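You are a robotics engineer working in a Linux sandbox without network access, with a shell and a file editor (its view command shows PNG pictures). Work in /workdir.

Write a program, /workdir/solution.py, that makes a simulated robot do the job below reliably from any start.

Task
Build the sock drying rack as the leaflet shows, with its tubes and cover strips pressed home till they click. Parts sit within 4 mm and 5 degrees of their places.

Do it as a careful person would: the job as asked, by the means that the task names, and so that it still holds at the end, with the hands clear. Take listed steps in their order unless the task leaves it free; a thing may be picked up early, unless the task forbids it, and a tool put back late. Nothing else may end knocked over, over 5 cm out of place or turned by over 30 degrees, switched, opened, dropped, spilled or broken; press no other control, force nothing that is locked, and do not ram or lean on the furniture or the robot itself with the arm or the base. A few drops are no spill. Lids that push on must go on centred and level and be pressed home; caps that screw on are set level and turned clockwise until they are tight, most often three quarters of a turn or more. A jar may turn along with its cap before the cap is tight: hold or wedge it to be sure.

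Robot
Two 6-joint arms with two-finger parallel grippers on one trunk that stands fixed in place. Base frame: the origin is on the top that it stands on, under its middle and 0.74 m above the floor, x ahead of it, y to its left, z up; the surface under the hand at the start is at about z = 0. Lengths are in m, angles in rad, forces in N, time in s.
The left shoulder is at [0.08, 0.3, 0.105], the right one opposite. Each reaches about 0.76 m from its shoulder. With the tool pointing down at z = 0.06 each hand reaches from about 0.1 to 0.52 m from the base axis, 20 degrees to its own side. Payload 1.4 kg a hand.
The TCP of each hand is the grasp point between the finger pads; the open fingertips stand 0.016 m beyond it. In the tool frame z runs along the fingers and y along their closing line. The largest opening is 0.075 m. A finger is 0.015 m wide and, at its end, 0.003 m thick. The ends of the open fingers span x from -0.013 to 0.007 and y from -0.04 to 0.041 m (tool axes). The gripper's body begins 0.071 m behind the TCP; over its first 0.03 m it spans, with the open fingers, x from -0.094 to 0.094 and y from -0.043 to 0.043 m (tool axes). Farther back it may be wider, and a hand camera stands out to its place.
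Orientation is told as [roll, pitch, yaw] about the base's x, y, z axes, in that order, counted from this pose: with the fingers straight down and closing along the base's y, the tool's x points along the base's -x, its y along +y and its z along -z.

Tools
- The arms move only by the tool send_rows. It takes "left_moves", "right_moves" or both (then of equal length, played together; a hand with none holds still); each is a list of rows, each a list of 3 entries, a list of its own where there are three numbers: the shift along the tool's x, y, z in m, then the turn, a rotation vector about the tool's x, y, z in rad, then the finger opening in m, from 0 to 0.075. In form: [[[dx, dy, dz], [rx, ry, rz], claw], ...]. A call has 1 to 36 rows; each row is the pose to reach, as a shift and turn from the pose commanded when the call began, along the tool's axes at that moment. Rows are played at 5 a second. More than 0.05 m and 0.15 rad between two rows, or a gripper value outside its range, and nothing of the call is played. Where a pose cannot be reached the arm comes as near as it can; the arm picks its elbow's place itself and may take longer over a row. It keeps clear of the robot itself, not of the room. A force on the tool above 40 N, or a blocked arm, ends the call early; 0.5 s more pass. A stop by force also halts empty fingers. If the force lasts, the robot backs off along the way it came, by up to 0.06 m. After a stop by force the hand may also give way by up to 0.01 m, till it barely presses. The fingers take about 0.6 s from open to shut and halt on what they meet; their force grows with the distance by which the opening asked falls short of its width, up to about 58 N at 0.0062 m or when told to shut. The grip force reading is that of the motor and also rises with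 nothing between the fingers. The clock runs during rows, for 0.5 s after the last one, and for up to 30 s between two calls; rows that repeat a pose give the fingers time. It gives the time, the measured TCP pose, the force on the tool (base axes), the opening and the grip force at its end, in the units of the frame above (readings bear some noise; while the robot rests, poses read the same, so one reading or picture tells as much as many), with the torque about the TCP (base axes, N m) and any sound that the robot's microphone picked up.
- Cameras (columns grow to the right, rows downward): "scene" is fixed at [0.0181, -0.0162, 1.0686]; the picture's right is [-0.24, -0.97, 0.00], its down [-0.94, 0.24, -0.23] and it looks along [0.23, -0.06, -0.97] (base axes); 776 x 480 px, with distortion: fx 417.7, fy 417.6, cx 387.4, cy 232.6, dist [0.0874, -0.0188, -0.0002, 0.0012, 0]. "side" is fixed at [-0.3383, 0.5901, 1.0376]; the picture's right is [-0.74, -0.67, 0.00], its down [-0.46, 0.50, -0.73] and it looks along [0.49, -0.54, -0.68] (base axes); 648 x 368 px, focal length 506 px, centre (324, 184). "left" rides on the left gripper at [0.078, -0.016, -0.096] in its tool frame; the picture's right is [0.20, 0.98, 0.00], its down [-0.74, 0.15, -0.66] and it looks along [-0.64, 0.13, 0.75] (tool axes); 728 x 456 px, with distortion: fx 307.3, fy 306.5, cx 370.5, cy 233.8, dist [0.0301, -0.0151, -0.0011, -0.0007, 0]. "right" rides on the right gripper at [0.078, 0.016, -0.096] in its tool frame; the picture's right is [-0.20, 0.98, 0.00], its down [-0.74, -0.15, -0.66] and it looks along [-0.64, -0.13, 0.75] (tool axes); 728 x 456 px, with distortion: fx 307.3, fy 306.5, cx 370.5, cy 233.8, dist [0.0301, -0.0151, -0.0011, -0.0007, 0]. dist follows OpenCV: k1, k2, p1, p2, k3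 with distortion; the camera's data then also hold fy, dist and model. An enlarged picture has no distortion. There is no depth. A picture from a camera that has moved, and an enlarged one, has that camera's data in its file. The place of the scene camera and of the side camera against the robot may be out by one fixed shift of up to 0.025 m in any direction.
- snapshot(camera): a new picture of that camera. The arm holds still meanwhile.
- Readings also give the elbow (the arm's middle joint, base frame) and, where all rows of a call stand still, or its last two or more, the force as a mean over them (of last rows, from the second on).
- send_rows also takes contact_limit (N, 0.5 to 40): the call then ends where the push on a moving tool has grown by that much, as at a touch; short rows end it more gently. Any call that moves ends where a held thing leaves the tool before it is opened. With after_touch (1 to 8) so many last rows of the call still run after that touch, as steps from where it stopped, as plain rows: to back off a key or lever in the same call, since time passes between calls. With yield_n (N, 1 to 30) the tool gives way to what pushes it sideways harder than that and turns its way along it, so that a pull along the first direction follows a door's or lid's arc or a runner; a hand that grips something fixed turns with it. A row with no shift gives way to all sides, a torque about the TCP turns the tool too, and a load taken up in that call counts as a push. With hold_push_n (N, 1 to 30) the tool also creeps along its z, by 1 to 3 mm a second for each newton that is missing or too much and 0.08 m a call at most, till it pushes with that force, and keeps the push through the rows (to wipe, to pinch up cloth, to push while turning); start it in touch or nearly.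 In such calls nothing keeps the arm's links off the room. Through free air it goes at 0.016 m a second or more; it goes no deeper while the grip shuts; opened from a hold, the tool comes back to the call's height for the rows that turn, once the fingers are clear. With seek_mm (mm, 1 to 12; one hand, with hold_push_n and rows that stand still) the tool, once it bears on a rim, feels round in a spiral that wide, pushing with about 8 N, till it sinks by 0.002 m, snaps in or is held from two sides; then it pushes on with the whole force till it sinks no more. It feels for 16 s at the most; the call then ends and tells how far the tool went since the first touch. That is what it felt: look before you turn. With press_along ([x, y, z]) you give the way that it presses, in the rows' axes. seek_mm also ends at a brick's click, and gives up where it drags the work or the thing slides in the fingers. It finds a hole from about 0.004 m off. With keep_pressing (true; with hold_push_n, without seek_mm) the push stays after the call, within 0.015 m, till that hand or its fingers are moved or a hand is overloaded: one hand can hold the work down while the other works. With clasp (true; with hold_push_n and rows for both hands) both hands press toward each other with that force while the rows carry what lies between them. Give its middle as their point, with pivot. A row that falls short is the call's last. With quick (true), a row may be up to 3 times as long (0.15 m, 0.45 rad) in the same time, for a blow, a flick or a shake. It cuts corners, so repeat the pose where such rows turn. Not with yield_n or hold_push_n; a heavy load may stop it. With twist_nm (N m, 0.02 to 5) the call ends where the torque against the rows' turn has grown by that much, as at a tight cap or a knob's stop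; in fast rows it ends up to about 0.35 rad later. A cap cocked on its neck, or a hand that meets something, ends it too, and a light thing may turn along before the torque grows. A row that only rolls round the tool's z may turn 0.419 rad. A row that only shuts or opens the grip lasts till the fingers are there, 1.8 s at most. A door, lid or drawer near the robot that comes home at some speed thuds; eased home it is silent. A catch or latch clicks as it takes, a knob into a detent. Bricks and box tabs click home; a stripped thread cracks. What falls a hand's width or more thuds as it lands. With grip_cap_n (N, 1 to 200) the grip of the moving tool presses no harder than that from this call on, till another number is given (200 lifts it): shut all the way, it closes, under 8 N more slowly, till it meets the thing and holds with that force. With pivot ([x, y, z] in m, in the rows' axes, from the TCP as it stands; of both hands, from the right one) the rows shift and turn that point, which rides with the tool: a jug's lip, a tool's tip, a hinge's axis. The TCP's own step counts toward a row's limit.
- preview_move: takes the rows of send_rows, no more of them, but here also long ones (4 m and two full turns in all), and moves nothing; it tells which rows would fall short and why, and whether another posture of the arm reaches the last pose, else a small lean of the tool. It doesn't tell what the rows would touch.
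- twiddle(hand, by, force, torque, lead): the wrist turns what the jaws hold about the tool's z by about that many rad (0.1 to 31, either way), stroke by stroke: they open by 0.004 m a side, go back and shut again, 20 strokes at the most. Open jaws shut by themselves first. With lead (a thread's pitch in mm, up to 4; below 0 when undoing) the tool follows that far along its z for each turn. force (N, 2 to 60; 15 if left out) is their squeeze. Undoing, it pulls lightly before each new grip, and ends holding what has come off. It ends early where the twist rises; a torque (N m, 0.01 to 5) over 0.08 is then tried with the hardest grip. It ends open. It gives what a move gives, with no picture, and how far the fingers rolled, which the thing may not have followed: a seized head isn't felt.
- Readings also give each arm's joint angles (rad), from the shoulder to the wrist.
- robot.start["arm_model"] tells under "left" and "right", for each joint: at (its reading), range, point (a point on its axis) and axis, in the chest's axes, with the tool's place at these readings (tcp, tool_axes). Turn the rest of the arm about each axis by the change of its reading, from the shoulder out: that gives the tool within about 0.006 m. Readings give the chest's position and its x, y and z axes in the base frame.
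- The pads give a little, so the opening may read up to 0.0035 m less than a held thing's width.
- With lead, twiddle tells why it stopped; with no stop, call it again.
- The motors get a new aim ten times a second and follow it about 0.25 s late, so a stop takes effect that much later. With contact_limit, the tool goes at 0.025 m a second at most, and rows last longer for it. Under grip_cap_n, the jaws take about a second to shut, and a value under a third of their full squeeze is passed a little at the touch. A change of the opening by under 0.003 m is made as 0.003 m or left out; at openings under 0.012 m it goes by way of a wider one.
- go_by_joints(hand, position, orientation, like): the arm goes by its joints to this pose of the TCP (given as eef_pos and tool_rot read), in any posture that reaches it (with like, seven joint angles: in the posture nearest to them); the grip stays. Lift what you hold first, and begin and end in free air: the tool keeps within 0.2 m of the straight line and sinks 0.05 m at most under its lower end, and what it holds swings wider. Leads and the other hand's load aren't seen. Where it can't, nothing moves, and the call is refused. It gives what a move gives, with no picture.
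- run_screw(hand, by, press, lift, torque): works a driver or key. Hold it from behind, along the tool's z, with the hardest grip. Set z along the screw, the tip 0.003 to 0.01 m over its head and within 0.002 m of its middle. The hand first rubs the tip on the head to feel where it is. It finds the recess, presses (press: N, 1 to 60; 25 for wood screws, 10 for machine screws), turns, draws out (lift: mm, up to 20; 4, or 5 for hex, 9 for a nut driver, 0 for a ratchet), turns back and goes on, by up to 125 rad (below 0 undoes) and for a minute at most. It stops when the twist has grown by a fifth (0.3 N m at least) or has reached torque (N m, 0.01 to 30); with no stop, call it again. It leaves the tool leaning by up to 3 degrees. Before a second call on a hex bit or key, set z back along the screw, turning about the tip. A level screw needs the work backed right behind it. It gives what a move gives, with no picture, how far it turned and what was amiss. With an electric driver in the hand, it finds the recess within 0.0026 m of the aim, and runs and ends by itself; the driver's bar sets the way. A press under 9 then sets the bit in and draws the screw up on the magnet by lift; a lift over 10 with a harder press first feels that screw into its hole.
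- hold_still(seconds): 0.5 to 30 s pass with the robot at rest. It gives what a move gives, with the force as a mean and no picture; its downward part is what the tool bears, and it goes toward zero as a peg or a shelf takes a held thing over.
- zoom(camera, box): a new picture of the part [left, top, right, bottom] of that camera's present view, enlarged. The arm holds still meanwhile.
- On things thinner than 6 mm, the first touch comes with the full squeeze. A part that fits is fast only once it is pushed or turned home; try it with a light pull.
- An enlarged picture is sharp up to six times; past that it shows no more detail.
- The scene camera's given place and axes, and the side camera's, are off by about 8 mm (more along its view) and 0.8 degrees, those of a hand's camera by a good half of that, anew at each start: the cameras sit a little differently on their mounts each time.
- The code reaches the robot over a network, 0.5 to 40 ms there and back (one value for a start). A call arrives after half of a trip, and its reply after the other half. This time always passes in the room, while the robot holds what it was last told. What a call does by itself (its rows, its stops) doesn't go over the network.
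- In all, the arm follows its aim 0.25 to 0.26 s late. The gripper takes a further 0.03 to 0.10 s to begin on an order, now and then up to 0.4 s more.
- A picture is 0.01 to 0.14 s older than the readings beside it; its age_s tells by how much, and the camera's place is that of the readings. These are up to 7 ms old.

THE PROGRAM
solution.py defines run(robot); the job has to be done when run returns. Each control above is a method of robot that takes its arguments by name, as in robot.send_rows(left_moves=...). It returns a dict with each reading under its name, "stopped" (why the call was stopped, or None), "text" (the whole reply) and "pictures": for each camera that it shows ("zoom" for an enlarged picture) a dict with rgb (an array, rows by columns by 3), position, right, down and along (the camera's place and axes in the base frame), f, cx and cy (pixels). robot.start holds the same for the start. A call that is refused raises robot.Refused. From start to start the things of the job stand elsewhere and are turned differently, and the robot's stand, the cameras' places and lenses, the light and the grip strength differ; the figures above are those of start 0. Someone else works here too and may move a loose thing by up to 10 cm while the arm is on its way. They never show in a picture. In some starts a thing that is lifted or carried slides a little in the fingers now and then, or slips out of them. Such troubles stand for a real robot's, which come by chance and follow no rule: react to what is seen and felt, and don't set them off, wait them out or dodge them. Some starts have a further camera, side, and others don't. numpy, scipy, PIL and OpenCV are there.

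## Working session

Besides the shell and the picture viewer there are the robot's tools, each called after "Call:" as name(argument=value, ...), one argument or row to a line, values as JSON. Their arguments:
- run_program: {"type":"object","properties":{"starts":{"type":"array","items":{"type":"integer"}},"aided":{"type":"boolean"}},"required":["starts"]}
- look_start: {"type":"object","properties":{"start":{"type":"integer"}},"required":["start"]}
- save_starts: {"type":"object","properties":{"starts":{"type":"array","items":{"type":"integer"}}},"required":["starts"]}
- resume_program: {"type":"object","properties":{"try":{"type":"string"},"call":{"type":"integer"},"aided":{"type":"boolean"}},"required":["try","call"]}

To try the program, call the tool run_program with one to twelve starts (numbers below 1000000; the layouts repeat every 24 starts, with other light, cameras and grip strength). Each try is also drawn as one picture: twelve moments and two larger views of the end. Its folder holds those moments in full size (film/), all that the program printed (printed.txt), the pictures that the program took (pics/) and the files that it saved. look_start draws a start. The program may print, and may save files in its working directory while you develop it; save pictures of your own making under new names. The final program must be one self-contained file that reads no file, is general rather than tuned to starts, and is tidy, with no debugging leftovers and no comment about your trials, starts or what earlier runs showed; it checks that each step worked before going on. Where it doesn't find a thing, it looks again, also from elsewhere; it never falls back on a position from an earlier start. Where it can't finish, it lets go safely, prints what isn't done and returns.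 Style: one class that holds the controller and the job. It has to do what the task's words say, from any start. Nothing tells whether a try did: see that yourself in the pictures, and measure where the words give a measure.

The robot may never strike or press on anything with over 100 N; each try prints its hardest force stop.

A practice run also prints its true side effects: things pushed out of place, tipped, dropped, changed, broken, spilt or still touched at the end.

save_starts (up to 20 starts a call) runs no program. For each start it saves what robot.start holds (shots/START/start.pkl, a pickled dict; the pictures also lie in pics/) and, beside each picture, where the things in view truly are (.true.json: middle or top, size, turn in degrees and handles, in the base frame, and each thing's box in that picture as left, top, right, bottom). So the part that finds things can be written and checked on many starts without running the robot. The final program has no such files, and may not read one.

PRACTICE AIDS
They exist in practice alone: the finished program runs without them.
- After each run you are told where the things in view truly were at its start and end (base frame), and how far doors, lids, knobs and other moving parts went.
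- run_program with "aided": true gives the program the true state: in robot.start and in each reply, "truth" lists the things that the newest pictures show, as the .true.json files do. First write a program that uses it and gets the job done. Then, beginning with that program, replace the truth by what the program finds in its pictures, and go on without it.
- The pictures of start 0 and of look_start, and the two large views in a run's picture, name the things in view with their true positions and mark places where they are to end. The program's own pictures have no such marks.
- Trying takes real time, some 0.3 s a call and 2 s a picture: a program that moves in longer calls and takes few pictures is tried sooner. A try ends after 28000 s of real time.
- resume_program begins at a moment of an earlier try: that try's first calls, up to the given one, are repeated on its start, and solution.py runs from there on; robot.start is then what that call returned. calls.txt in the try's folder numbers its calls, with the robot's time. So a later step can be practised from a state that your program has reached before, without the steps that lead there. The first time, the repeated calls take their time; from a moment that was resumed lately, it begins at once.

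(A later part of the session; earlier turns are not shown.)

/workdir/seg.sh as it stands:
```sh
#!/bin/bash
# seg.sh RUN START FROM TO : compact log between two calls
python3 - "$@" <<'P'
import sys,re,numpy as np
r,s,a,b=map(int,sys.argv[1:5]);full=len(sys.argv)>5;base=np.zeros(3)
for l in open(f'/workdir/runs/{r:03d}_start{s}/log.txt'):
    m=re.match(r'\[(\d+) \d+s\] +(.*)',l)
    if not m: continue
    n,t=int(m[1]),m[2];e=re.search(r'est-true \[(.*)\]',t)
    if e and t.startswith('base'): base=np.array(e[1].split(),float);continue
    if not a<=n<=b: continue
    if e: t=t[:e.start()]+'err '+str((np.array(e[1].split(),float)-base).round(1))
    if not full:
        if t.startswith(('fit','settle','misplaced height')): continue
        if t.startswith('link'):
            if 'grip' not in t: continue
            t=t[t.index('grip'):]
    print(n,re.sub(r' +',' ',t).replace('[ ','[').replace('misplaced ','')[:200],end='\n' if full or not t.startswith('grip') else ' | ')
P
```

```bash
cd /workdir && cat src/kin.py; cat show.py; cat sub.py; cat t3.py; ./brief.sh 18; df -h /workdir | tail -1
```

```text
"""Builds the sock drying rack: four tubes, two rails, six rods and two cover strips, in that order.

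All poses are found by fitting edge models of the parts to the pictures. The same fits
calibrate the cameras and the arms, whose readings alone are too coarse for the push fits.
"""

import contextlib
import itertools
import re
from types import SimpleNamespace

import cv2
import numpy as np
from scipy.optimize import least_squares, linear_sum_assignment
from scipy.spatial import ConvexHull
from scipy.spatial.transform import Rotation

# ---------------------------------------------------------------- poses

EX, EY, UP = np.eye(3)
TOOL_DOWN = np.diag([-1.0, 1.0, -1.0, 1.0])


def unit(v):
    v = np.asarray(v, float)
    return v / np.maximum(np.linalg.norm(v, axis=-1, keepdims=True), 1e-12)


def shifted(offset):
    offset = np.asarray(offset, float)
    T = np.tile(np.eye(4), offset.shape[:-1] + (1, 1))
    T[..., :3, 3] = offset
    return T


def turned(axis, angle):
    """Rotation about coordinate axis 0, 1 or 2, for one angle or an array of them."""
    i, j = (axis + 1) % 3, (axis + 2) % 3
    T = np.tile(np.eye(4), np.shape(angle) + (1, 1))
    T[..., i, i] = T[..., j, j] = np.cos(angle)
    T[..., j, i] = np.sin(angle)
    T[..., i, j] = -T[..., j, i]
    return T


def inv(T):
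    return np.linalg.inv(T)


def apply(T, points):
    return np.asarray(points, float) @ T[:3, :3].T + T[:3, 3]


def twist(T):
    """Shift and rotation vector of a pose, or of an array of poses."""
    return np.concatenate([T[..., :3, 3], Rotation.from_matrix(T[..., :3, :3]).as_rotvec()], -1)


def untwist(v):
    T = shifted(v[..., :3])
    T[..., :3, :3] = Rotation.from_rotvec(v[..., 3:]).as_matrix()
    return T


def spread(shift, turn):
    """Standard deviations of a pose, from millimetres and degrees along its own axes."""
    return np.r_[np.broadcast_to(shift, 3) * 1e-3, np.radians(np.broadcast_to(turn, 3))]


def read_pose(reply, hand):
    turn = Rotation.from_euler("xyz", reply[hand + "_tool_rot"]).as_rotvec()
    return untwist(np.r_[reply[hand + "_eef_pos"], turn]) @ TOOL_DOWN


def camera_pose(picture):
    T = shifted(picture["position"])
    T[:3, :3] = np.array([picture["right"], picture["down"], picture["along"]]).T
    return untwist(twist(T))


# ---------------------------------------------------------------- arm model

ARM_FOOT = {"left": (0.06, 0.3, 0.105), "right": (0.06, -0.3, 0.105)}
JOINT_AXES = (2, 1, 1, 1, 0, 2)  # yaw, shoulder, elbow, wrist pitch, wrist side, roll
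JOINT_PLACES = ((0, 0, 0), (0.02, 0, 0), (0, 0, 0.264), (-0.06, 0, 0.245), (0, 0, 0.0741), (0, 0, 0))
TCP_OFFSET = np.array([0.044, 0.0, 0.1661])
Q_LOW = np.array([-2.58, -1.0, 0.4, -1.532, -1.35, -2.055])
Q_HIGH = np.array([2.58, 2.05, 3.0, 1.532, 1.35, 2.055])
FRICTION = np.array([0.008, 0.018, 0.02, 0.02, 0.02, 0.015])  # rad by which a joint stops short
STIFFNESS = np.array([80.0, 80.0, 80.0, 10.0, 10.0, 10.0])  # N m per rad
MASSES = ((1, 1.47, (0, 0, 0.13)), (2, 0.98, (-0.054, 0, 0.12)), (4, 0.85, (0, 0, -0.01)), (5, 0.6, (0, 0, 0.07)))


def link_frames(q):
    """The frames of the six links and of the tool, relative to the arm's foot."""
    q = np.asarray(q, float)
    frames, T = [], np.eye(4)
    for i, (axis, place) in enumerate(zip(JOINT_AXES, JOINT_PLACES)):
        joint = turned(axis, q[..., i])
        joint[..., :3, 3] = place
        T = T @ joint
        frames.append(T)
    return np.stack(frames + [T @ shifted(TCP_OFFSET)], -3)


def joint_angles(T):
    """The posture for tool poses given relative to the arm's foot; NaN where out of reach."""
    wrist = T[..., :3, 3] - T[..., :3, :3] @ TCP_OFFSET
    yaw = np.arctan2(wrist[..., 1], wrist[..., 0])
    L = turned(2, -yaw) @ T
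    pitch = np.arctan2(L[..., 0, 2], L[..., 2, 2]) % (2 * np.pi)
    out = np.hypot(wrist[..., 0], wrist[..., 1]) - 0.02 - 0.0741 * np.sin(pitch)
    high = wrist[..., 2] - 0.0741 * np.cos(pitch)
    upper, fore = 0.264, np.hypot(0.245, 0.06)
    cosine = (out ** 2 + high ** 2 - upper ** 2 - fore ** 2) / (2 * upper * fore)
    bend = np.where(np.abs(cosine) <= 1, np.arccos(np.clip(cosine, -1, 1)), np.nan)
    shoulder = np.arctan2(out, high) - np.arctan2(fore * np.sin(bend), upper + fore * cosine)
    elbow = bend + np.arctan2(0.06, 0.245)
    return np.stack([yaw, shoulder, elbow, pitch - shoulder - elbow,
                     -np.arcsin(np.clip(L[..., 1, 2], -1, 1)), np.arctan2(L[..., 1, 0], L[..., 1, 1])], -1)


def joint_torques(frames, point, force):
    """What a force at a point asks of each joint."""
    axes = np.stack([frames[..., i, :3, axis] for i, axis in enumerate(JOINT_AXES)], -2)
    return np.sum(axes * np.cross(point[..., None, :] - frames[..., :6, :3, 3], force), -1)


def gravity_torques(q):
    frames = link_frames(q)
    return sum(joint_torques(frames, frames[..., link, :3, :] @ np.r_[centre, 1], -9.81 * mass * UP)
               * (np.arange(6) <= link) for link, mass, centre in MASSES)


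def headroom(q):
    """How far postures are from the nearest joint limit; negative beyond it."""
    return np.nan_to_num(np.minimum(q - Q_LOW, Q_HIGH - q).min(-1), nan=-1.0)


# An arm's errors: joint offsets, sag per N m of gravity, pose of its foot, pose of its tool.
ERROR_MEAN = np.r_[np.zeros(6), 0, 0.001, 0.001, 0.006, 0.006, 0, np.zeros(12)]
ERROR_SPREAD = np.r_[0.012, 0.015, 0.02, 0.03, 0.035, 0.05, 1e-4, 0.001, 0.0015, 0.005, 0.006, 1e-4,
                     spread((20, 20, 3), (0.5, 0.8, 1.2)), spread(1.2, 0.3)]


def true_frames(hand, errors, q):
    """Where the links and the tool really are for motor angles q."""
    offsets, sag, foot, tool = errors.reshape(4, 6)
    frames = shifted(ARM_FOOT[hand]) @ untwist(foot) @ link_frames(q + offsets + sag * gravity_torques(q))
    frames[..., 6, :, :] = frames[..., 6, :, :] @ untwist(tool)
    return frames


def motor_angles(hand, errors, T):
    """The motor angles that really bring the tool to T."""
    offsets, sag, foot, tool = errors.reshape(4, 6)
    q = joint_angles(inv(shifted(ARM_FOOT[hand]) @ untwist(foot)) @ T @ inv(untwist(tool))) - offsets
    return q - sag * gravity_torques(q)


def fit_arm_errors(hand, sightings):
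    """The errors that best explain where the tool was seen in various postures."""
    q, seen, covariance = (np.array(column) for column in zip(*sightings))
    whiten = inv(np.linalg.cholesky(covariance + np.diag(spread(0.5, 0.12) ** 2)))

    def misfit(x):
        model = true_frames(hand, ERROR_MEAN + x * ERROR_SPREAD, q)[:, 6]
        off = np.einsum("nij,nj->ni", whiten, twist(inv(seen) @ model))
        return np.r_[(off / (1 + np.sum(off ** 2, 1, keepdims=True) / 20) ** 0.3).ravel(), x]

    return ERROR_MEAN + least_squares(misfit, np.zeros(24), ftol=1e-4, max_nfev=30).x * ERROR_SPREAD
# show.py COLS SCALE run_start:fit ...
import sys,cv2,glob,numpy as np
exec(open('/workdir/src/draw.py').read())
ims=[]
for a in sys.argv[3:]:
    r,s,n=a.split(':')
    for k in n.split(','): ims.append(cv2.imread(f'/workdir/runs/{int(r):03d}_start{s}/fits/{int(k):03d}.jpg'))
tile(ims,int(sys.argv[1]),sc=float(sys.argv[2]))
def sub(f,*pairs):
    p=f'/workdir/src/{f}.py';s=open(p).read()
    for a,b in zip(pairs[::2],pairs[1::2]):
        assert s.count(a)==1,(s.count(a),a)
        s=s.replace(a,b)
    open(p,'w').write(s)
from lib import *
from lay import things
def world(s):
    T=things(s);W=[make_thing(k,np.eye(4)) for k in("body","room")]
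    of=lambda n:[t for t in T if t['name']==n]
    P=lambda t,z,a=0:shifted([*t['centre'][:2],z])@turned(2,np.radians(t['yaw']+a))
    base=make_thing('base',P(of('rack base')[0],0));W.append(base)
    for n,k,z,a in(('upright tube','tube',.005,0),('notched rail','rail',0,90),('drying rod','rod',.023,0),('cover strip','strip',0,90)):
        W+=[make_thing(k,P(t,z,a)) for t in of(n)]
    for n,k in(('upright tube','holder'),('drying rod','rest')):
        W.append(make_thing(k,P(dict(centre=np.mean([t['centre'] for t in of(n)],0),yaw=of(n)[0]['yaw']),0)))
    p=load(s)['pictures']['scene'];cam=make_thing('scene',camera_pose(p));cam.table=table_colour(p)
    W.append(make_thing('leaflet',leaflet_pose(make_view(p,cam),base.local[:3,3])))
    return W,base
if __name__=='__main__':
  for s in map(int,sys.argv[1:]):
    W,base=world(s);d=load(s);arms=[make_arm(h,d) for h in('left','right')];seats=make_seats(base);t0=time.time()
    for a,k in zip(arms,(1,-1)):
        a.q=np.array([k*2.2,-.3,1.2,1.3,0,0]);a.tool.local=true_frames(a.hand,a.errors,a.q)[6]
    print(s,end='')
    for kind in seats:
        how=HANDLING[kind];parts=[t for t in W if t.kind==kind]
        C=np.zeros((2,len(parts),len(parts)));PK=np.zeros((2,len(parts)));PL=PK.copy()
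        for i,a in enumerate(arms):
            pk=np.array([best_visits(a,kind,where(p),how.grasps,obstacles_of([t for t in W if t is not p],arms[1-i]))[0] for p in parts])
            pl=np.array([best_visits(a,kind,where(p),how.grasps,obstacles_of(W,arms[1-i]),True)[0] for p in seats[kind]])
            C[i]=(pk[:,None]+pl[None]+how.awkward).min(2);PK[i]=(pk+how.awkward).min(1);PL[i]=(pl+how.awkward).min(1)
        r,c=linear_sum_assignment(np.minimum(C.min(0),99))
        print(f'  {kind:5s}',' '.join(f"{'LR'[C[:,i,j].argmin()]}{C[:,i,j].min():.0f}" for i,j in zip(r,c)),*(('pick',PK.T.round(0).tolist(),'place',PL.T.round(0).tolist()) if C.min(0)[r,c].max()>70 else ()),end='')
        for p,t in zip(parts,seats[kind]): p.local=where(t)
        if kind in('tube','strip'):
            h=HANDLING['spot']
            print('   spots',*['%.0f'%(min((best_visits(a,'spot',shifted(apply(where(p),x)),h.grasps,obstacles_of([t for t in W if t is not p],arms[1-i]),True)[0]+h.awkward).min() for i,a in enumerate(arms))) for p in parts for x in ([(0,0,.16)] if kind=='tube' else [(k,0,.01) for k in(-.08,0,.08)])],end='')
    print(' t',round(time.time()-t0))
018_start1 50:l-tube*. 93:r-tube*. 136:l-tube*. 184:l-tube*. 227:l-rail. 270:l-rail. 311:l-rod. 346:l-rod. 384:l-rod. 419:l-rod. 461:l-rod. 496:l-rod. 536:l-strip M. P* 612:l-strip. P*
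018_start11 53:r-tube*. 98:r-tube*. 150:r-tube*. 196:r-tube*. 235:r-rail. 277:r-rail. 321:r-rod. 360:r-rod. 402:r-rod. 447:r-rod. 490:r-rod. 537:r-rod <540 the right upper arm leant on something, up to 42 N> <540 hardest press of base, trunk or arm so far: 40 N> <541 stopped in row 5 (right hand): the arm was blocked (upper arm on somet> 548:r-rod M M M <616 the rod does not go in >. 664:r-rod. 706:r-rod. 748:r-strip. P* 811:r-strip. P*
018_start13 47:l-tube*. 88:l-tube*. 127:r-tube*. 170:r-tube nw M M M <234 the tube does not go in > nw M*. <291  (row 22: the arm can't take that pose from this posture; short by 0.0> 295:l-rail M M M <363 the rail does not go in >. 402:l-rail. 443:l-rod. 482:l-rod. 519:l-rod. 559:l-rod. 599:l-rod. 639:l-rod. 674:l-strip. P* 730:r-strip <740 the fingers missed the strip > 746:r-strip nw M M M <825 the strip does not go in > nw M M M <894 the strip does not go in > laid 932:r-strip nw. P*
018_start20 51:r-tube*. 98:r-tube*. 143:r-tube*. 182:r-tube*. 232:r-rail. 268:r-rail nw. 299:l-rod. 340:l-rod. 382:l-rod. 428:l-rod. 469:l-rod nw. 500:l-rod nw. 537:r-strip nw <560  (row 2: the arm would meet the other arm; short by 0.003 m and 0.052 > nw. P* 613:r-strip. P*
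018_start5 45:r-tube*. 92:r-tube*. 131:r-tube*. 177:r-tube*. 217:r-rail. 259:r-rail <262 the right upper arm leant on something, up to 4 N>. 298:l-rod nw. 330:r-rod. 384:r-rod. 425:r-rod. 465:r-rod. 508:r-rod. 550:r-rod. 591:r-strip M. P* 681:r-strip M M M <765 the strip does not go in > M M M <853 the strip does not go in > laid 893:r-strip. P*
/dev/vda        252G  4.0G   78G   5% /
```

```bash
cd /workdir && ./seg.sh 18 13 170 240 | cut -c1-190 | head -70
```

```text
170 base [0.1 -0.1 0. 0.1 0. 0.9]
170 tube true [205. 151. 86.] tilt 0 err [0.6 -0.3 0.1]
170 tube true [412. 326. 86.] tilt 0 err [0.6 -0.8 -0.1]
170 tube true [428. 174. 86.] tilt 0 err [0.4 0. 0. ]
170 ==== PICK right tube [474.1 -143.4 85. ] grasp [0. 0. 85.] 69.0
170 turn [0. 0. -36.] q [12. 22. 216. -20. -75. -35.] guard [252.5]
175 tube true [471. -147. 85.] tilt 0 err [-0.2 -0.5 -0.1]
175 pick tube [0. 0. 0. -0.1 0.3 0. ]
176 glide [-1.3 1.2 0.8 4.1 -0.7 -3.8] F [-5.2, -0.9, -0.6] gap 0.0457
178 glide [-0.5 -0.1 -6.2 -1.5 7.7 -1. ] F [0.0, 0.1, -3.2] gap 0.0147
178 ==== PLACE tube [-112. 76. 6.] [193. 306.3 6.1]
178 turn [0. 0. 120.] q [113. 93. 96. 40. -94. -53.] guard [65.3]
180 watcher False [-23.8 409.8 359.5] [2.3 -0.3 1.2 1.3 0. -0. ]
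182 grip [0.7 -0.4 1.8 0. -2. -0.5] | 182 tube true [193. 300. 135.] tilt 1 err [-1.8 -1.6 23.4]
185 grip [0.9 -0.5 2.1 -0.4 20.1 0.7] | 185 tube true [189. 303. 102.] tilt 1 err [-1.7 -3.1 23.9]
185 line_up tube [-0.7 -4. 39.9 -2. -2.5 39.9]
188 grip [-0.5 -0.6 1.8 -0.8 18.1 1.6] | 188 tube true [191. 304. 90.] tilt 1 err [-0.2 -1.4 24.7]
188 line_up tube [-0.4 -0.7 28.6 0.7 0.3 28.6]
189 glide [-1.2 -0.3 7.8 0. 11.2 -0.3] F [5.3, 5.0, 3.8] gap 0.0147
191 press 6 [-0.5 -1.5 4.5 1.3 10.1 4.8] F [0.5, -1.14, 7.25]
192 glide [-2.7 0.6 23.4 33.6 17.4 22.6] F [2.9, -1.7, 10.6] gap 0.0147
193 press 6 [-2.5 0.1 21.4 30.7 16.9 22.3] F [1.2, -0.73, 11.06]
195 grip [-0.5 -0.4 0.4 -0.4 44.6 0.8] | 195 tube true [189. 303. 87.] tilt 0 err [1.5 0.8 25.2]
195 !! MISS
196 glide [0.2 0.3 -10.9 -3.6 2.7 5.2] F [-3.7, -6.1, -2.1] gap 0.0147
198 grip [0.2 -0.3 0.2 -0.8 52.9 2. ] | 198 tube true [189. 303. 110.] tilt 1 err [2.1 0.1 26.2]
201 grip [-0. -0.3 0.4 1.8 15.4 -5.1] | 201 tube true [190. 303. 87.] tilt 0 err [1.1 -0.5 25.8]
201 line_up tube [0. 2.2 26.7 0.9 0.9 26.7]
204 grip [-0.6 -0.4 0.6 0.6 29.5 -1.7] | 204 tube true [188. 303. 99.] tilt 2 err [-0.2 0.1 25. ]
204 line_up tube [-0.6 0.2 37.9 -1.7 -0. 37.9]
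207 grip [-0.4 -0.4 0.9 0.5 31.6 -1.7] | 207 tube true [189. 304. 102.] tilt 1 err [-0.2 -0.5 24.4]
207 line_up tube [-0.6 0.9 40.3 -1. 0.5 40.3]
208 glide [-0.3 -0.2 7.2 6.2 -4.6 -0.9] F [1.4, -0.1, 3.4] gap 0.0149
210 press 6 [-0.4 -0.4 4.7 2.1 -2.7 0.4] F [1.08, -0.29, 8.76]
211 glide [0. -0.9 24.1 26.6 26. 15.6] F [2.7, -0.7, 9.2] gap 0.0149
212 press 6 [0.3 -0.5 21.7 27.3 24.5 13.9] F [0.79, -2.05, 11.25]
214 grip [0.1 -0.4 0.9 -0.4 51.9 0.7] | 214 tube true [191. 303. 87.] tilt 1 err [-1. -1.5 24.2]
214 !! MISS
215 glide [0.4 -0.2 -6.8 -5.7 8.4 7.4] F [-3.1, -6.5, -2.1] gap 0.0149
217 grip [0.1 -0.4 1.3 1. 31.4 -2.7] | 217 tube true [191. 302. 114.] tilt 1 err [-0.6 0.7 23.7]
220 grip [-0.3 -0.4 1. -0.3 43. 0.6] | 220 tube true [189. 303. 101.] tilt 1 err [0.1 0.4 24.1]
220 line_up tube [-0.4 1.4 39. -0.6 1.4 39. ]
223 grip [0.1 -0.3 0.8 1.5 27.2 -4.2] | 223 tube true [189. 303. 92.] tilt 1 err [0. -0.4 24.3]
223 line_up tube [-0.7 1.2 30.1 -0.8 0.7 30.1]
226 grip [-0.3 -0.4 0.9 1.1 29.6 -3.1] | 226 tube true [189. 303. 97.] tilt 1 err [-0.3 -0.3 24.9]
226 line_up tube [-0.7 0.9 35.7 -0.9 0.9 35.7]
227 glide [-0.2 0. 6.7 12.7 4.7 8.1] F [1.2, 2.1, 4.2] gap 0.0149
229 press 6 [-0.7 -0.2 4.1 9. 3.8 5.9] F [1.03, 1.14, 8.45]
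230 glide [-1.9 0.6 23.2 36.3 18.8 15.2] F [3.8, 0.5, 11.4] gap 0.0149
231 press 6 [-1.6 0.2 21.4 31.9 16.7 15.9] F [1.02, 0.81, 11.26]
233 grip [-0.1 -0.4 0.5 -0. 41.9 -0.3] | 233 tube true [190. 303. 87.] tilt 0 err [0.5 -0.1 24.1]
233 !! MISS
234 glide [0.9 -0.6 -9.8 -17.7 2.1 -2.1] F [-4.2, -7.1, -3.7] gap 0.0149
234 !! TROUBLE RuntimeError: the tube does not go in IN ['assemble', 'advance', 'place']
236 glide [0.3 -2.2 -3.8 65.6 47.4 3.4] F [0.7, 1.9, 4.3] gap 0.046
239 glide [1.5 2.4 8.8 45.6 -20.9 -1.8] F [-0.6, 0.8, -0.7] gap 0.0149
```

```bash
cd /workdir && f(){ ./seg.sh 18 $1 $2 $3 | grep -E "true|====|!!|turn|watcher|ALIGN" | sed -E 's/^[0-9]+ grip/g/' | cut -c1-170 | head -$4; echo; }; f 13 291 400 24; f 13 730 800 16; f 11 537 600 16
```

```text
291 !! TROUBLE RuntimeError: out of reach, approached as far as the arm can: row 22 (row 22: the arm can't take that pose from this posture; short by 0.021 m and 0.052 ra
295 tube true [189. 283. 86.] tilt 0 err [2.5 12.1 0.1]
295 tube true [215. 133. 86.] tilt 0 err [-4. 11.3 0.1]
295 tube true [409. 322. 86.] tilt 0 err [4.6 1.8 -0.1]
295 tube true [436. 173. 86.] tilt 0 err [-2.9 0. -0.2]
295 ==== PICK left rail [328.9 -125.4 23.5] grasp [40. 0. 33.] 38.0
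295 turn [0. 0. 180.] q [-99. 71. 130. 53. 35. 41.] guard [171.2]
301 ALIGN rail [-2.5 -0. 0. 0. -0. 0. ]
301 rail true [326. -129. 24.] tilt 0 err [-0.5 -0.5 -0.7]
305 ==== PLACE rail [-112. 0. 150.] [204.6 223.6 150.3]
305 turn [0. 0. 180.] q [-36. -54. 202. 131. 59. 93.] guard [80.6]
309 watcher True [542. -114.6 280.2] [0.4 0.6 0.6 1.2 -1. -1.5]
g [1.3 0.1 1.6 4.1 -67. -11. ] | 312 rail true [207. 218. 222.] tilt 5 err [-1.2 -0.6 1.8]
g [-0.8 0.2 2. 1.5 -51.8 -2.1] | 316 rail true [202. 210. 195.] tilt 1 err [-0.3 -0.2 2.8]
g [-0.5 0.1 1.3 3.3 -47.6 -0.2] | 320 rail true [201. 208. 196.] tilt 2 err [-0.3 -0.1 2.7]
g [-0.6 0.1 1.4 2.6 -47.6 0.2] | 324 rail true [203. 208. 196.] tilt 2 err [-0.4 -0.6 2.8]
g [-1.6 0.1 0.7 4.2 -19.4 -2.8] | 330 rail true [201. 209. 174.] tilt 1 err [0.4 -0.6 4.5]
330 !! MISS
g [-1.3 0.1 1.6 4.5 -20.6 -2.5] | 334 rail true [201. 209. 200.] tilt 0 err [0. -0.8 2.8]
g [-0.5 0.2 1.2 1.3 -23. -0.7] | 338 rail true [202. 210. 195.] tilt 2 err [-0.8 -0.3 2.9]
g [-0.7 0.2 1.4 2.5 -23.1 -1.8] | 342 rail true [203. 209. 196.] tilt 2 err [-0.5 -0.4 2.4]
g [-2. 0.2 1.1 3.1 -0.2 -2.9] | 348 rail true [202. 209. 175.] tilt 1 err [0.1 -0.5 3.9]
348 !! MISS
g [-2.3 0.2 1.6 4. 3.4 -3.1] | 352 rail true [202. 209. 201.] tilt 1 err [0.3 -1.3 3.4]

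730 strip true [422. 247. 194.] tilt 0 err [0. 0.7 1.2]
730 ==== PICK right strip [629.5 -59.5 5. ] grasp [-80. 0. 17.5] 45.0
730 turn [0. 0. -39.] q [17. 109. 71. 80. -50. -58.] guard [235.7]
735 ALIGN strip [-2.5 -2.5 0. -0. -0. -26.2]
735 strip true [626. -63. 5.] tilt 0 err [-0.2 -0.2 -0.5]
740 !! TROUBLE RuntimeError: the fingers missed the strip IN ['assemble', 'advance', 'pick']
746 strip true [422. 247. 194.] tilt 0 err [0. 0.7 1.1]
746 ==== PICK right strip [629.4 -59.6 5. ] grasp [-40. 0. 17.5] 45.0
746 turn [0. 0. -39.] q [24. 116. 60. 81. -46. -52.] guard [228.]
751 strip true [626. -63. 5.] tilt 0 err [0. 0.1 -0.5]
757 ==== PLACE strip [0. -0. 39.] [205.8 211.8 189.7]
757 turn [0. 0. 0.] q [112. 47. 106. 100. -42. -44.] guard [147.4]
759 watcher False [-24. 406.8 362.9] [2.3 -0.3 1.2 1.3 -0. -0. ]
g [1.1 -0.6 0. 8.1 18.6 -3.3] | 761 rail true [202. 208. 174.] tilt 0 err [0.1 0. -0.4]
761 strip true [210. 215. 243.] tilt 1 err [2.5 -9.5 -0.6]
g [0.1 -0.5 0.8 1.1 4.7 1.8] | 764 rail true [202. 208. 174.] tilt 0 err [0.5 0.1 -0.7]

537 rod true [276. -275. 183.] tilt 11 err [0.4 -0.8 0.5]
537 rod true [280. -207. 183.] tilt 11 err [0.6 -0.1 0.4]
537 rod true [281. -173. 183.] tilt 34 err [1.5 -0.7 0.4]
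537 rod true [284. -139. 183.] tilt 34 err [1.4 -0.9 0.3]
537 rod true [281. -241. 183.] tilt 34 err [0.6 -0.8 0.5]
537 ==== PICK right rod [361.9 100. 23. ] grasp [0. 0. 6.] 38.0
537 turn [0. 0. 0.] q [77. 70. 131. 73. -57. -94.] guard [252.3]
541 !! TROUBLE RuntimeError: stopped in row 5 (right hand): the arm was blocked (upper arm on something outside); the commanded pose is now the measured one IN ['assemble
548 rod true [281. -206. 183.] tilt 11 err [0.7 -0.9 0.4]
548 rod true [282. -173. 183.] tilt 34 err [1.8 -0.5 0.4]
548 rod true [285. -139. 183.] tilt 34 err [1.8 -0.6 0.3]
548 ==== PICK right rod [265.5 -231.3 183.9] grasp [0. 0. 6.] 23.0
548 turn [0. 0. 180.] q [28. -29. 182. 126. 10. 25.] guard [86.7]
553 rod true [283. -241. 183.] tilt 44 err [0.4 0.1 0.4]
556 ==== PLACE rod [0. 51. 182.8] [260.1 -264.3 183.4]
556 turn [36. 0. 180.] q [-37. -32. 197. 124. -70. -15.] guard [57.3]
```

```bash
cd /workdir && grep -E "^\[(182|185|761|312) " runs/018_start13/log.txt | grep fit | cut -c1-200; grep -E "^\[(69[0-9]) " runs/018_start5/log.txt | grep fit | cut -c1-200; cat src/draw.py
```

```text
[182 391s]   fit 44 right: rod 0.86/213 tube 0.90/52 | scene: base 0.99/124 holder 0.96/53 rail 0.99/132 rod 0.89/294 strip 1.00/33 tube 0.96/337
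[185 396s]   fit 45 right: rod 0.78/303 tube 0.92/53 | scene: base 1.00/140 holder 1.00/53 rail 0.99/144 rod 0.87/294 strip 1.00/20 tube 0.95/307
[312 630s]   fit 74 left: base 0.91/23 holder 0.92/78 rail 0.94/159 strip 0.97/410 tube 0.94/127 | scene: base 0.97/101 holder 0.97/63 rail 1.00/118 rod 0.90/274 strip 1.00/88 tube 0.97/193 | right: b
[761 1430s]   fit 162 right: base 1.00/9 rail 0.87/141 rod 0.83/246 strip 0.81/220 tube 1.00/41 | scene: base 0.97/71 holder 0.85/60 rail 0.96/94 rod 0.96/308 strip 0.96/223 tube 0.97/94
[697 1328s]   fit 141 right: base 0.77/88 rail 0.84/43 rod 0.94/223 strip 0.88/88 tube 1.00/93 | scene: base 0.97/39 holder 0.70/67 rail 0.69/45 rod 0.98/356 strip 0.97/231 tube 0.91/23 | left: base 0

np.set_printoptions(precision=2,suppress=True,linewidth=170)
def draw(fit,view,scale=1):
    im=np.clip(view.rgb*np.array([150,115,85]),0,255).astype(np.uint8)[...,::-1].copy()
    im=cv2.resize(im,None,fx=scale,fy=scale)
    for e in fit.groups:
        if e.view is not view: continue
        for p,f,m,o,n in zip(e.pixels,e.found,e.miss,e.outline,e.noise):
            c=((0,255,0) if o else (255,255,0)) if f and abs(m)<3.5*n else ((0,0,255) if o else (255,0,255))
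            if abs(p).max()<5000: cv2.circle(im,tuple((((p+.5)*scale-.5)*16).astype(int).tolist()),12,c,-1,cv2.LINE_AA,4)
    return im
def tile(ims,cols,name='v/a.png',sc=1):
    H=max(i.shape[0] for i in ims);W=max(i.shape[1] for i in ims)
    ims=[cv2.copyMakeBorder(i,0,H-i.shape[0],0,W-i.shape[1],0) for i in ims]
    while len(ims)%cols: ims.append(ims[0]*0)
    cv2.imwrite(name,cv2.resize(np.vstack([np.hstack(ims[i:i+cols]) for i in range(0,len(ims),cols)]),None,fx=sc,fy=sc,interpolation=cv2.INTER_AREA))
```

```bash
cd /workdir && python3 show.py 1 0.8 18:13:44,162
```

```text
(no output)
```

View /workdir/v/a.png

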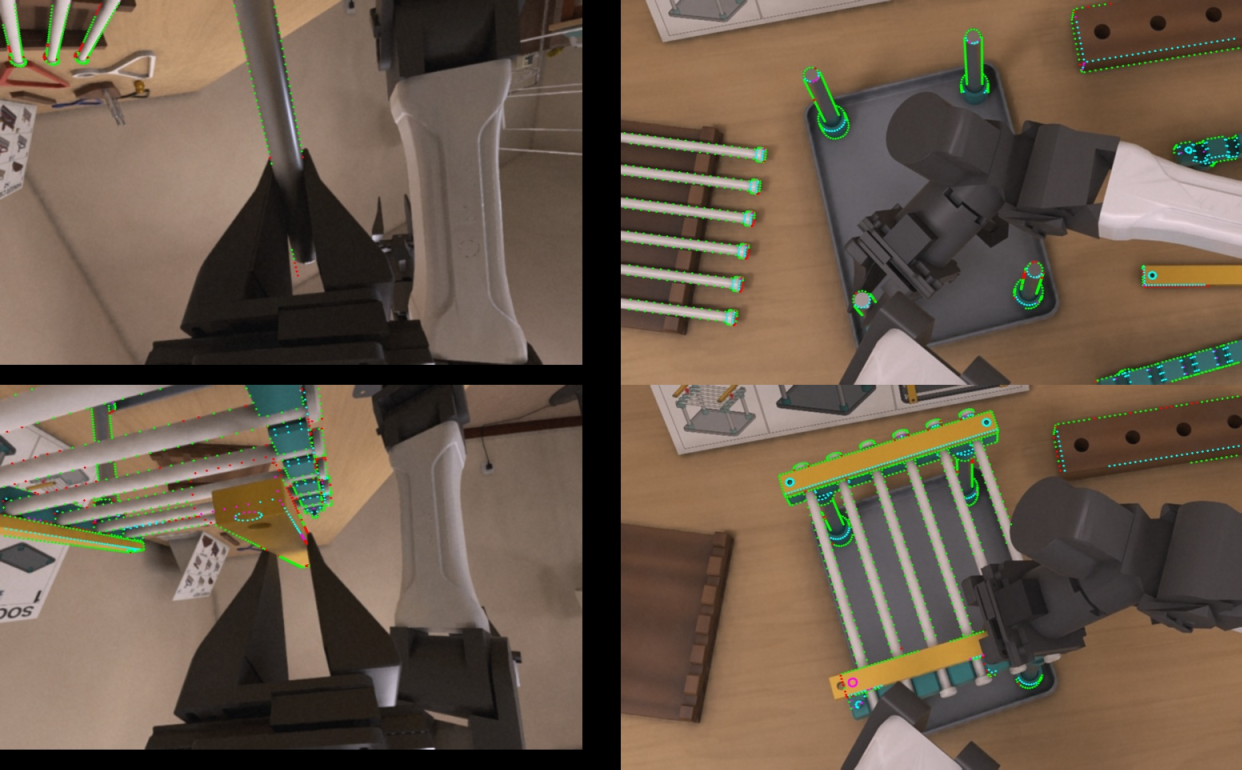

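```bash
cd /workdir; ./seg.sh 18 13 746 762 | cut -c1-170; echo; ./seg.sh 18 5 681 698 | cut -c1-170; echo; ./seg.sh 18 13 283 292 | cut -c1-250
```

```text
746 base [-0.1 -0. -0. 0.3 -0.2 0. ]
746 strip true [422. 247. 194.] tilt 0 err [0. 0.7 1.1]
746 ==== PICK right strip [629.4 -59.6 5. ] grasp [-40. 0. 17.5] 45.0
746 turn [0. 0. -39.] q [24. 116. 60. 81. -46. -52.] guard [228.]
751 strip true [626. -63. 5.] tilt 0 err [0. 0.1 -0.5]
751 pick strip [0. 0.3 -0. 0.3 0.3 -0. ]
755 glide [-1.1 2.6 -1.3 10.9 10.1 7.9] F [-5.1, -0.6, 2.8] gap 0.042
757 glide [-1.4 -1.3 -10. 25.3 -99.1 0.2] F [-4.7, 0.2, -2.7] gap 0.0192
757 ==== PLACE strip [0. -0. 39.] [205.8 211.8 189.7]
757 turn [0. 0. 0.] q [112. 47. 106. 100. -42. -44.] guard [147.4]
759 watcher False [-24. 406.8 362.9] [2.3 -0.3 1.2 1.3 -0. -0. ]
761 grip [1.1 -0.6 0. 8.1 18.6 -3.3] | 761 rail true [202. 208. 174.] tilt 0 err [0.1 0. -0.4]
761 strip true [210. 215. 243.] tilt 1 err [2.5 -9.5 -0.6]

681 base [-0.2 0.2 0. 0.2 -0.3 -0.6]
681 strip true [260. -303. 194.] tilt 0 err [1.3 -0.5 2. ]
681 ==== PICK right strip [135.6 -520.1 5. ] grasp [0. 0. 17.5] -30.0
681 turn [0. 0. 180.] q [-126. 56. 177. 134. -2. 8.] guard [73.2]
685 ALIGN strip [2.5 0. 0. 0. 0. -0. ]
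685 strip true [133. -495. 5.] tilt 0 err [2.4 -11.1 0.2]
685 pick strip [-0.3 1.7 0. 0.3 1.8 0. ]
687 glide [-0.4 1.6 0.9 -3.8 -4.3 -3.6] F [-0.7, 0.6, 3.4] gap 0.042
689 glide [1.2 -1.6 -2.5 -5. -2.8 -1.1] F [0.3, -1.0, -2.3] gap 0.0191
689 ==== PLACE strip [0. 0. 39.] [302.3 -94.9 188.7]
689 turn [0. 0. 0.] q [108. -6. 173. 128. 49. -191.] guard [167.2]
694 watcher True [274.5 258.6 182.6] [-0.2 -0.6 2.3 0.5 0.8 1. ]
697 rail true [302. -83. 174.] tilt 0 err [0.4 0.4 -0.9]
697 strip true [316. -85. 236.] tilt 2 err [-10.9 3.1 -0.1]

283 press 6 [1.2 -2.4 0.3 6.5 -1.3 -5.4] F [4.53, 8.18, 16.58]
284 glide [0.5 -0.7 21.4 59. 19.2 14.7] F [6.1, 6.3, 16.2] gap 0.0147
285 press 6 [0.9 -1.7 17.1 45.2 18.7 8.9] F [3.56, 6.17, 16.66]
285 inserted
289 glide [-15.9 -23.8 -59.9 -208. 98.1 9. ] F [2.7, 8.0, -1.3] gap 0.0457
289 ==== PLACED tube [0. 0. 80.]
290 TEXT send_rows ["right hand out of reach, approached as far as the arm can: row 22 (row 22: the arm can't take that pose from this posture; short by 0.021 m and 0.052 rad)"]
291 !! TROUBLE RuntimeError: out of reach, approached as far as the arm can: row 22 (row 22: the arm can't take that pose from this posture; short by 0.021 m and 0.052 rad) IN ['assemble', 'inspect', 'par
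```

```bash
cd /workdir && grep -E "^\[685 " runs/018_start5/log.txt | grep fit | cut -c1-250; ./seg.sh 18 13 234 283 | grep -E "====|turn|watcher|glide" | cut -c1-200; sed -n '284,293p' runs/018_start13/calls.txt | cut -c1-250;  grep -E "^\[(28[0-9]|27[0-9]) " runs/018_start13/log.txt | grep " fit" | cut -c1-50
```

```text
[685 1296s]   fit 140 right: strip 0.97/212 | scene: 
234 glide [0.9 -0.6 -9.8 -17.7 2.1 -2.1] F [-4.2, -7.1, -3.7] gap 0.0149
236 glide [0.3 -2.2 -3.8 65.6 47.4 3.4] F [0.7, 1.9, 4.3] gap 0.046
239 glide [1.5 2.4 8.8 45.6 -20.9 -1.8] F [-0.6, 0.8, -0.7] gap 0.0149
244 ==== PLACE tube [-112. 76. 6.] [193.2 304.9 6.3]
244 turn [0. 0. 120.] q [113. 91. 104. 31. -96. -50.] guard [64.4]
245 watcher False [-30.3 413.4 364. ] [2.3 -0.3 1.2 1.3 0. 0. ]
266 glide [2.2 1.7 32. 83.1 -22.5 10.4] F [3.8, -0.6, 16.2] gap 0.0147
269 glide [-0.2 0.9 -56.4 -110.8 10.5 -20.8] F [-5.0, -6.7, -1.4] gap 0.0149
281 glide [0.7 -0.1 4.5 5.4 7.6 -4.8] F [-4.0, -4.0, 4.4] gap 0.0149
284 566.4 s send_rows
285 569.0 s send_rows
286 570.5 s send_rows
287 571.5 s send_rows
288 572.9 s send_rows
289 574.9 s send_rows
290 579.9 s send_rows
291 580.6 s go_by_joints
292 585.2 s send_rows
293 588.6 s send_rows
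[271 542s]   fit 67 right: rod 0.79/333 tube 0.92/
[274 546s]   fit 68 right: rod 0.78/330 tube 0.92/
[277 551s]   fit 69 right: rod 0.77/323 tube 0.94/
[280 556s]   fit 70 right: rod 0.77/318 tube 0.91/
```

```bash
cd /workdir; grep -E "strip true" runs/018_start5/log.txt | head -8 | cut -c1-150; python3 show.py 1 0.7 18:5:140
```

```text
[11 20s] locate strip True strip true [ 254. -474.    5.] tilt 0 est-true [  0.8 -12.5  -0. ]
[12 20s] locate strip True strip true [ 133. -495.    5.] tilt 0 est-true [  2.9 -24.5   0. ]
[14 20s] strip true [ 254. -474.    5.] tilt 0 est-true [  0.6 -12.7  -0. ]
[14 20s] strip true [ 133. -495.    5.] tilt 0 est-true [  2.6 -25.1   0. ]
[595 1142s]     strip true [ 254. -474.    5.] tilt 0 est-true [  0.6 -12.7  -0. ]
[606 1169s]     strip true [ 259. -308.  238.] tilt 1 est-true [  1.4 -12.    0.4]
[610 1174s]     strip true [ 258. -302.  210.] tilt 0 est-true [  0.3 -11.2  -1.1]
[614 1179s]     strip true [ 260. -304.  211.] tilt 3 est-true [  0.3 -11.6  -0.7]
```

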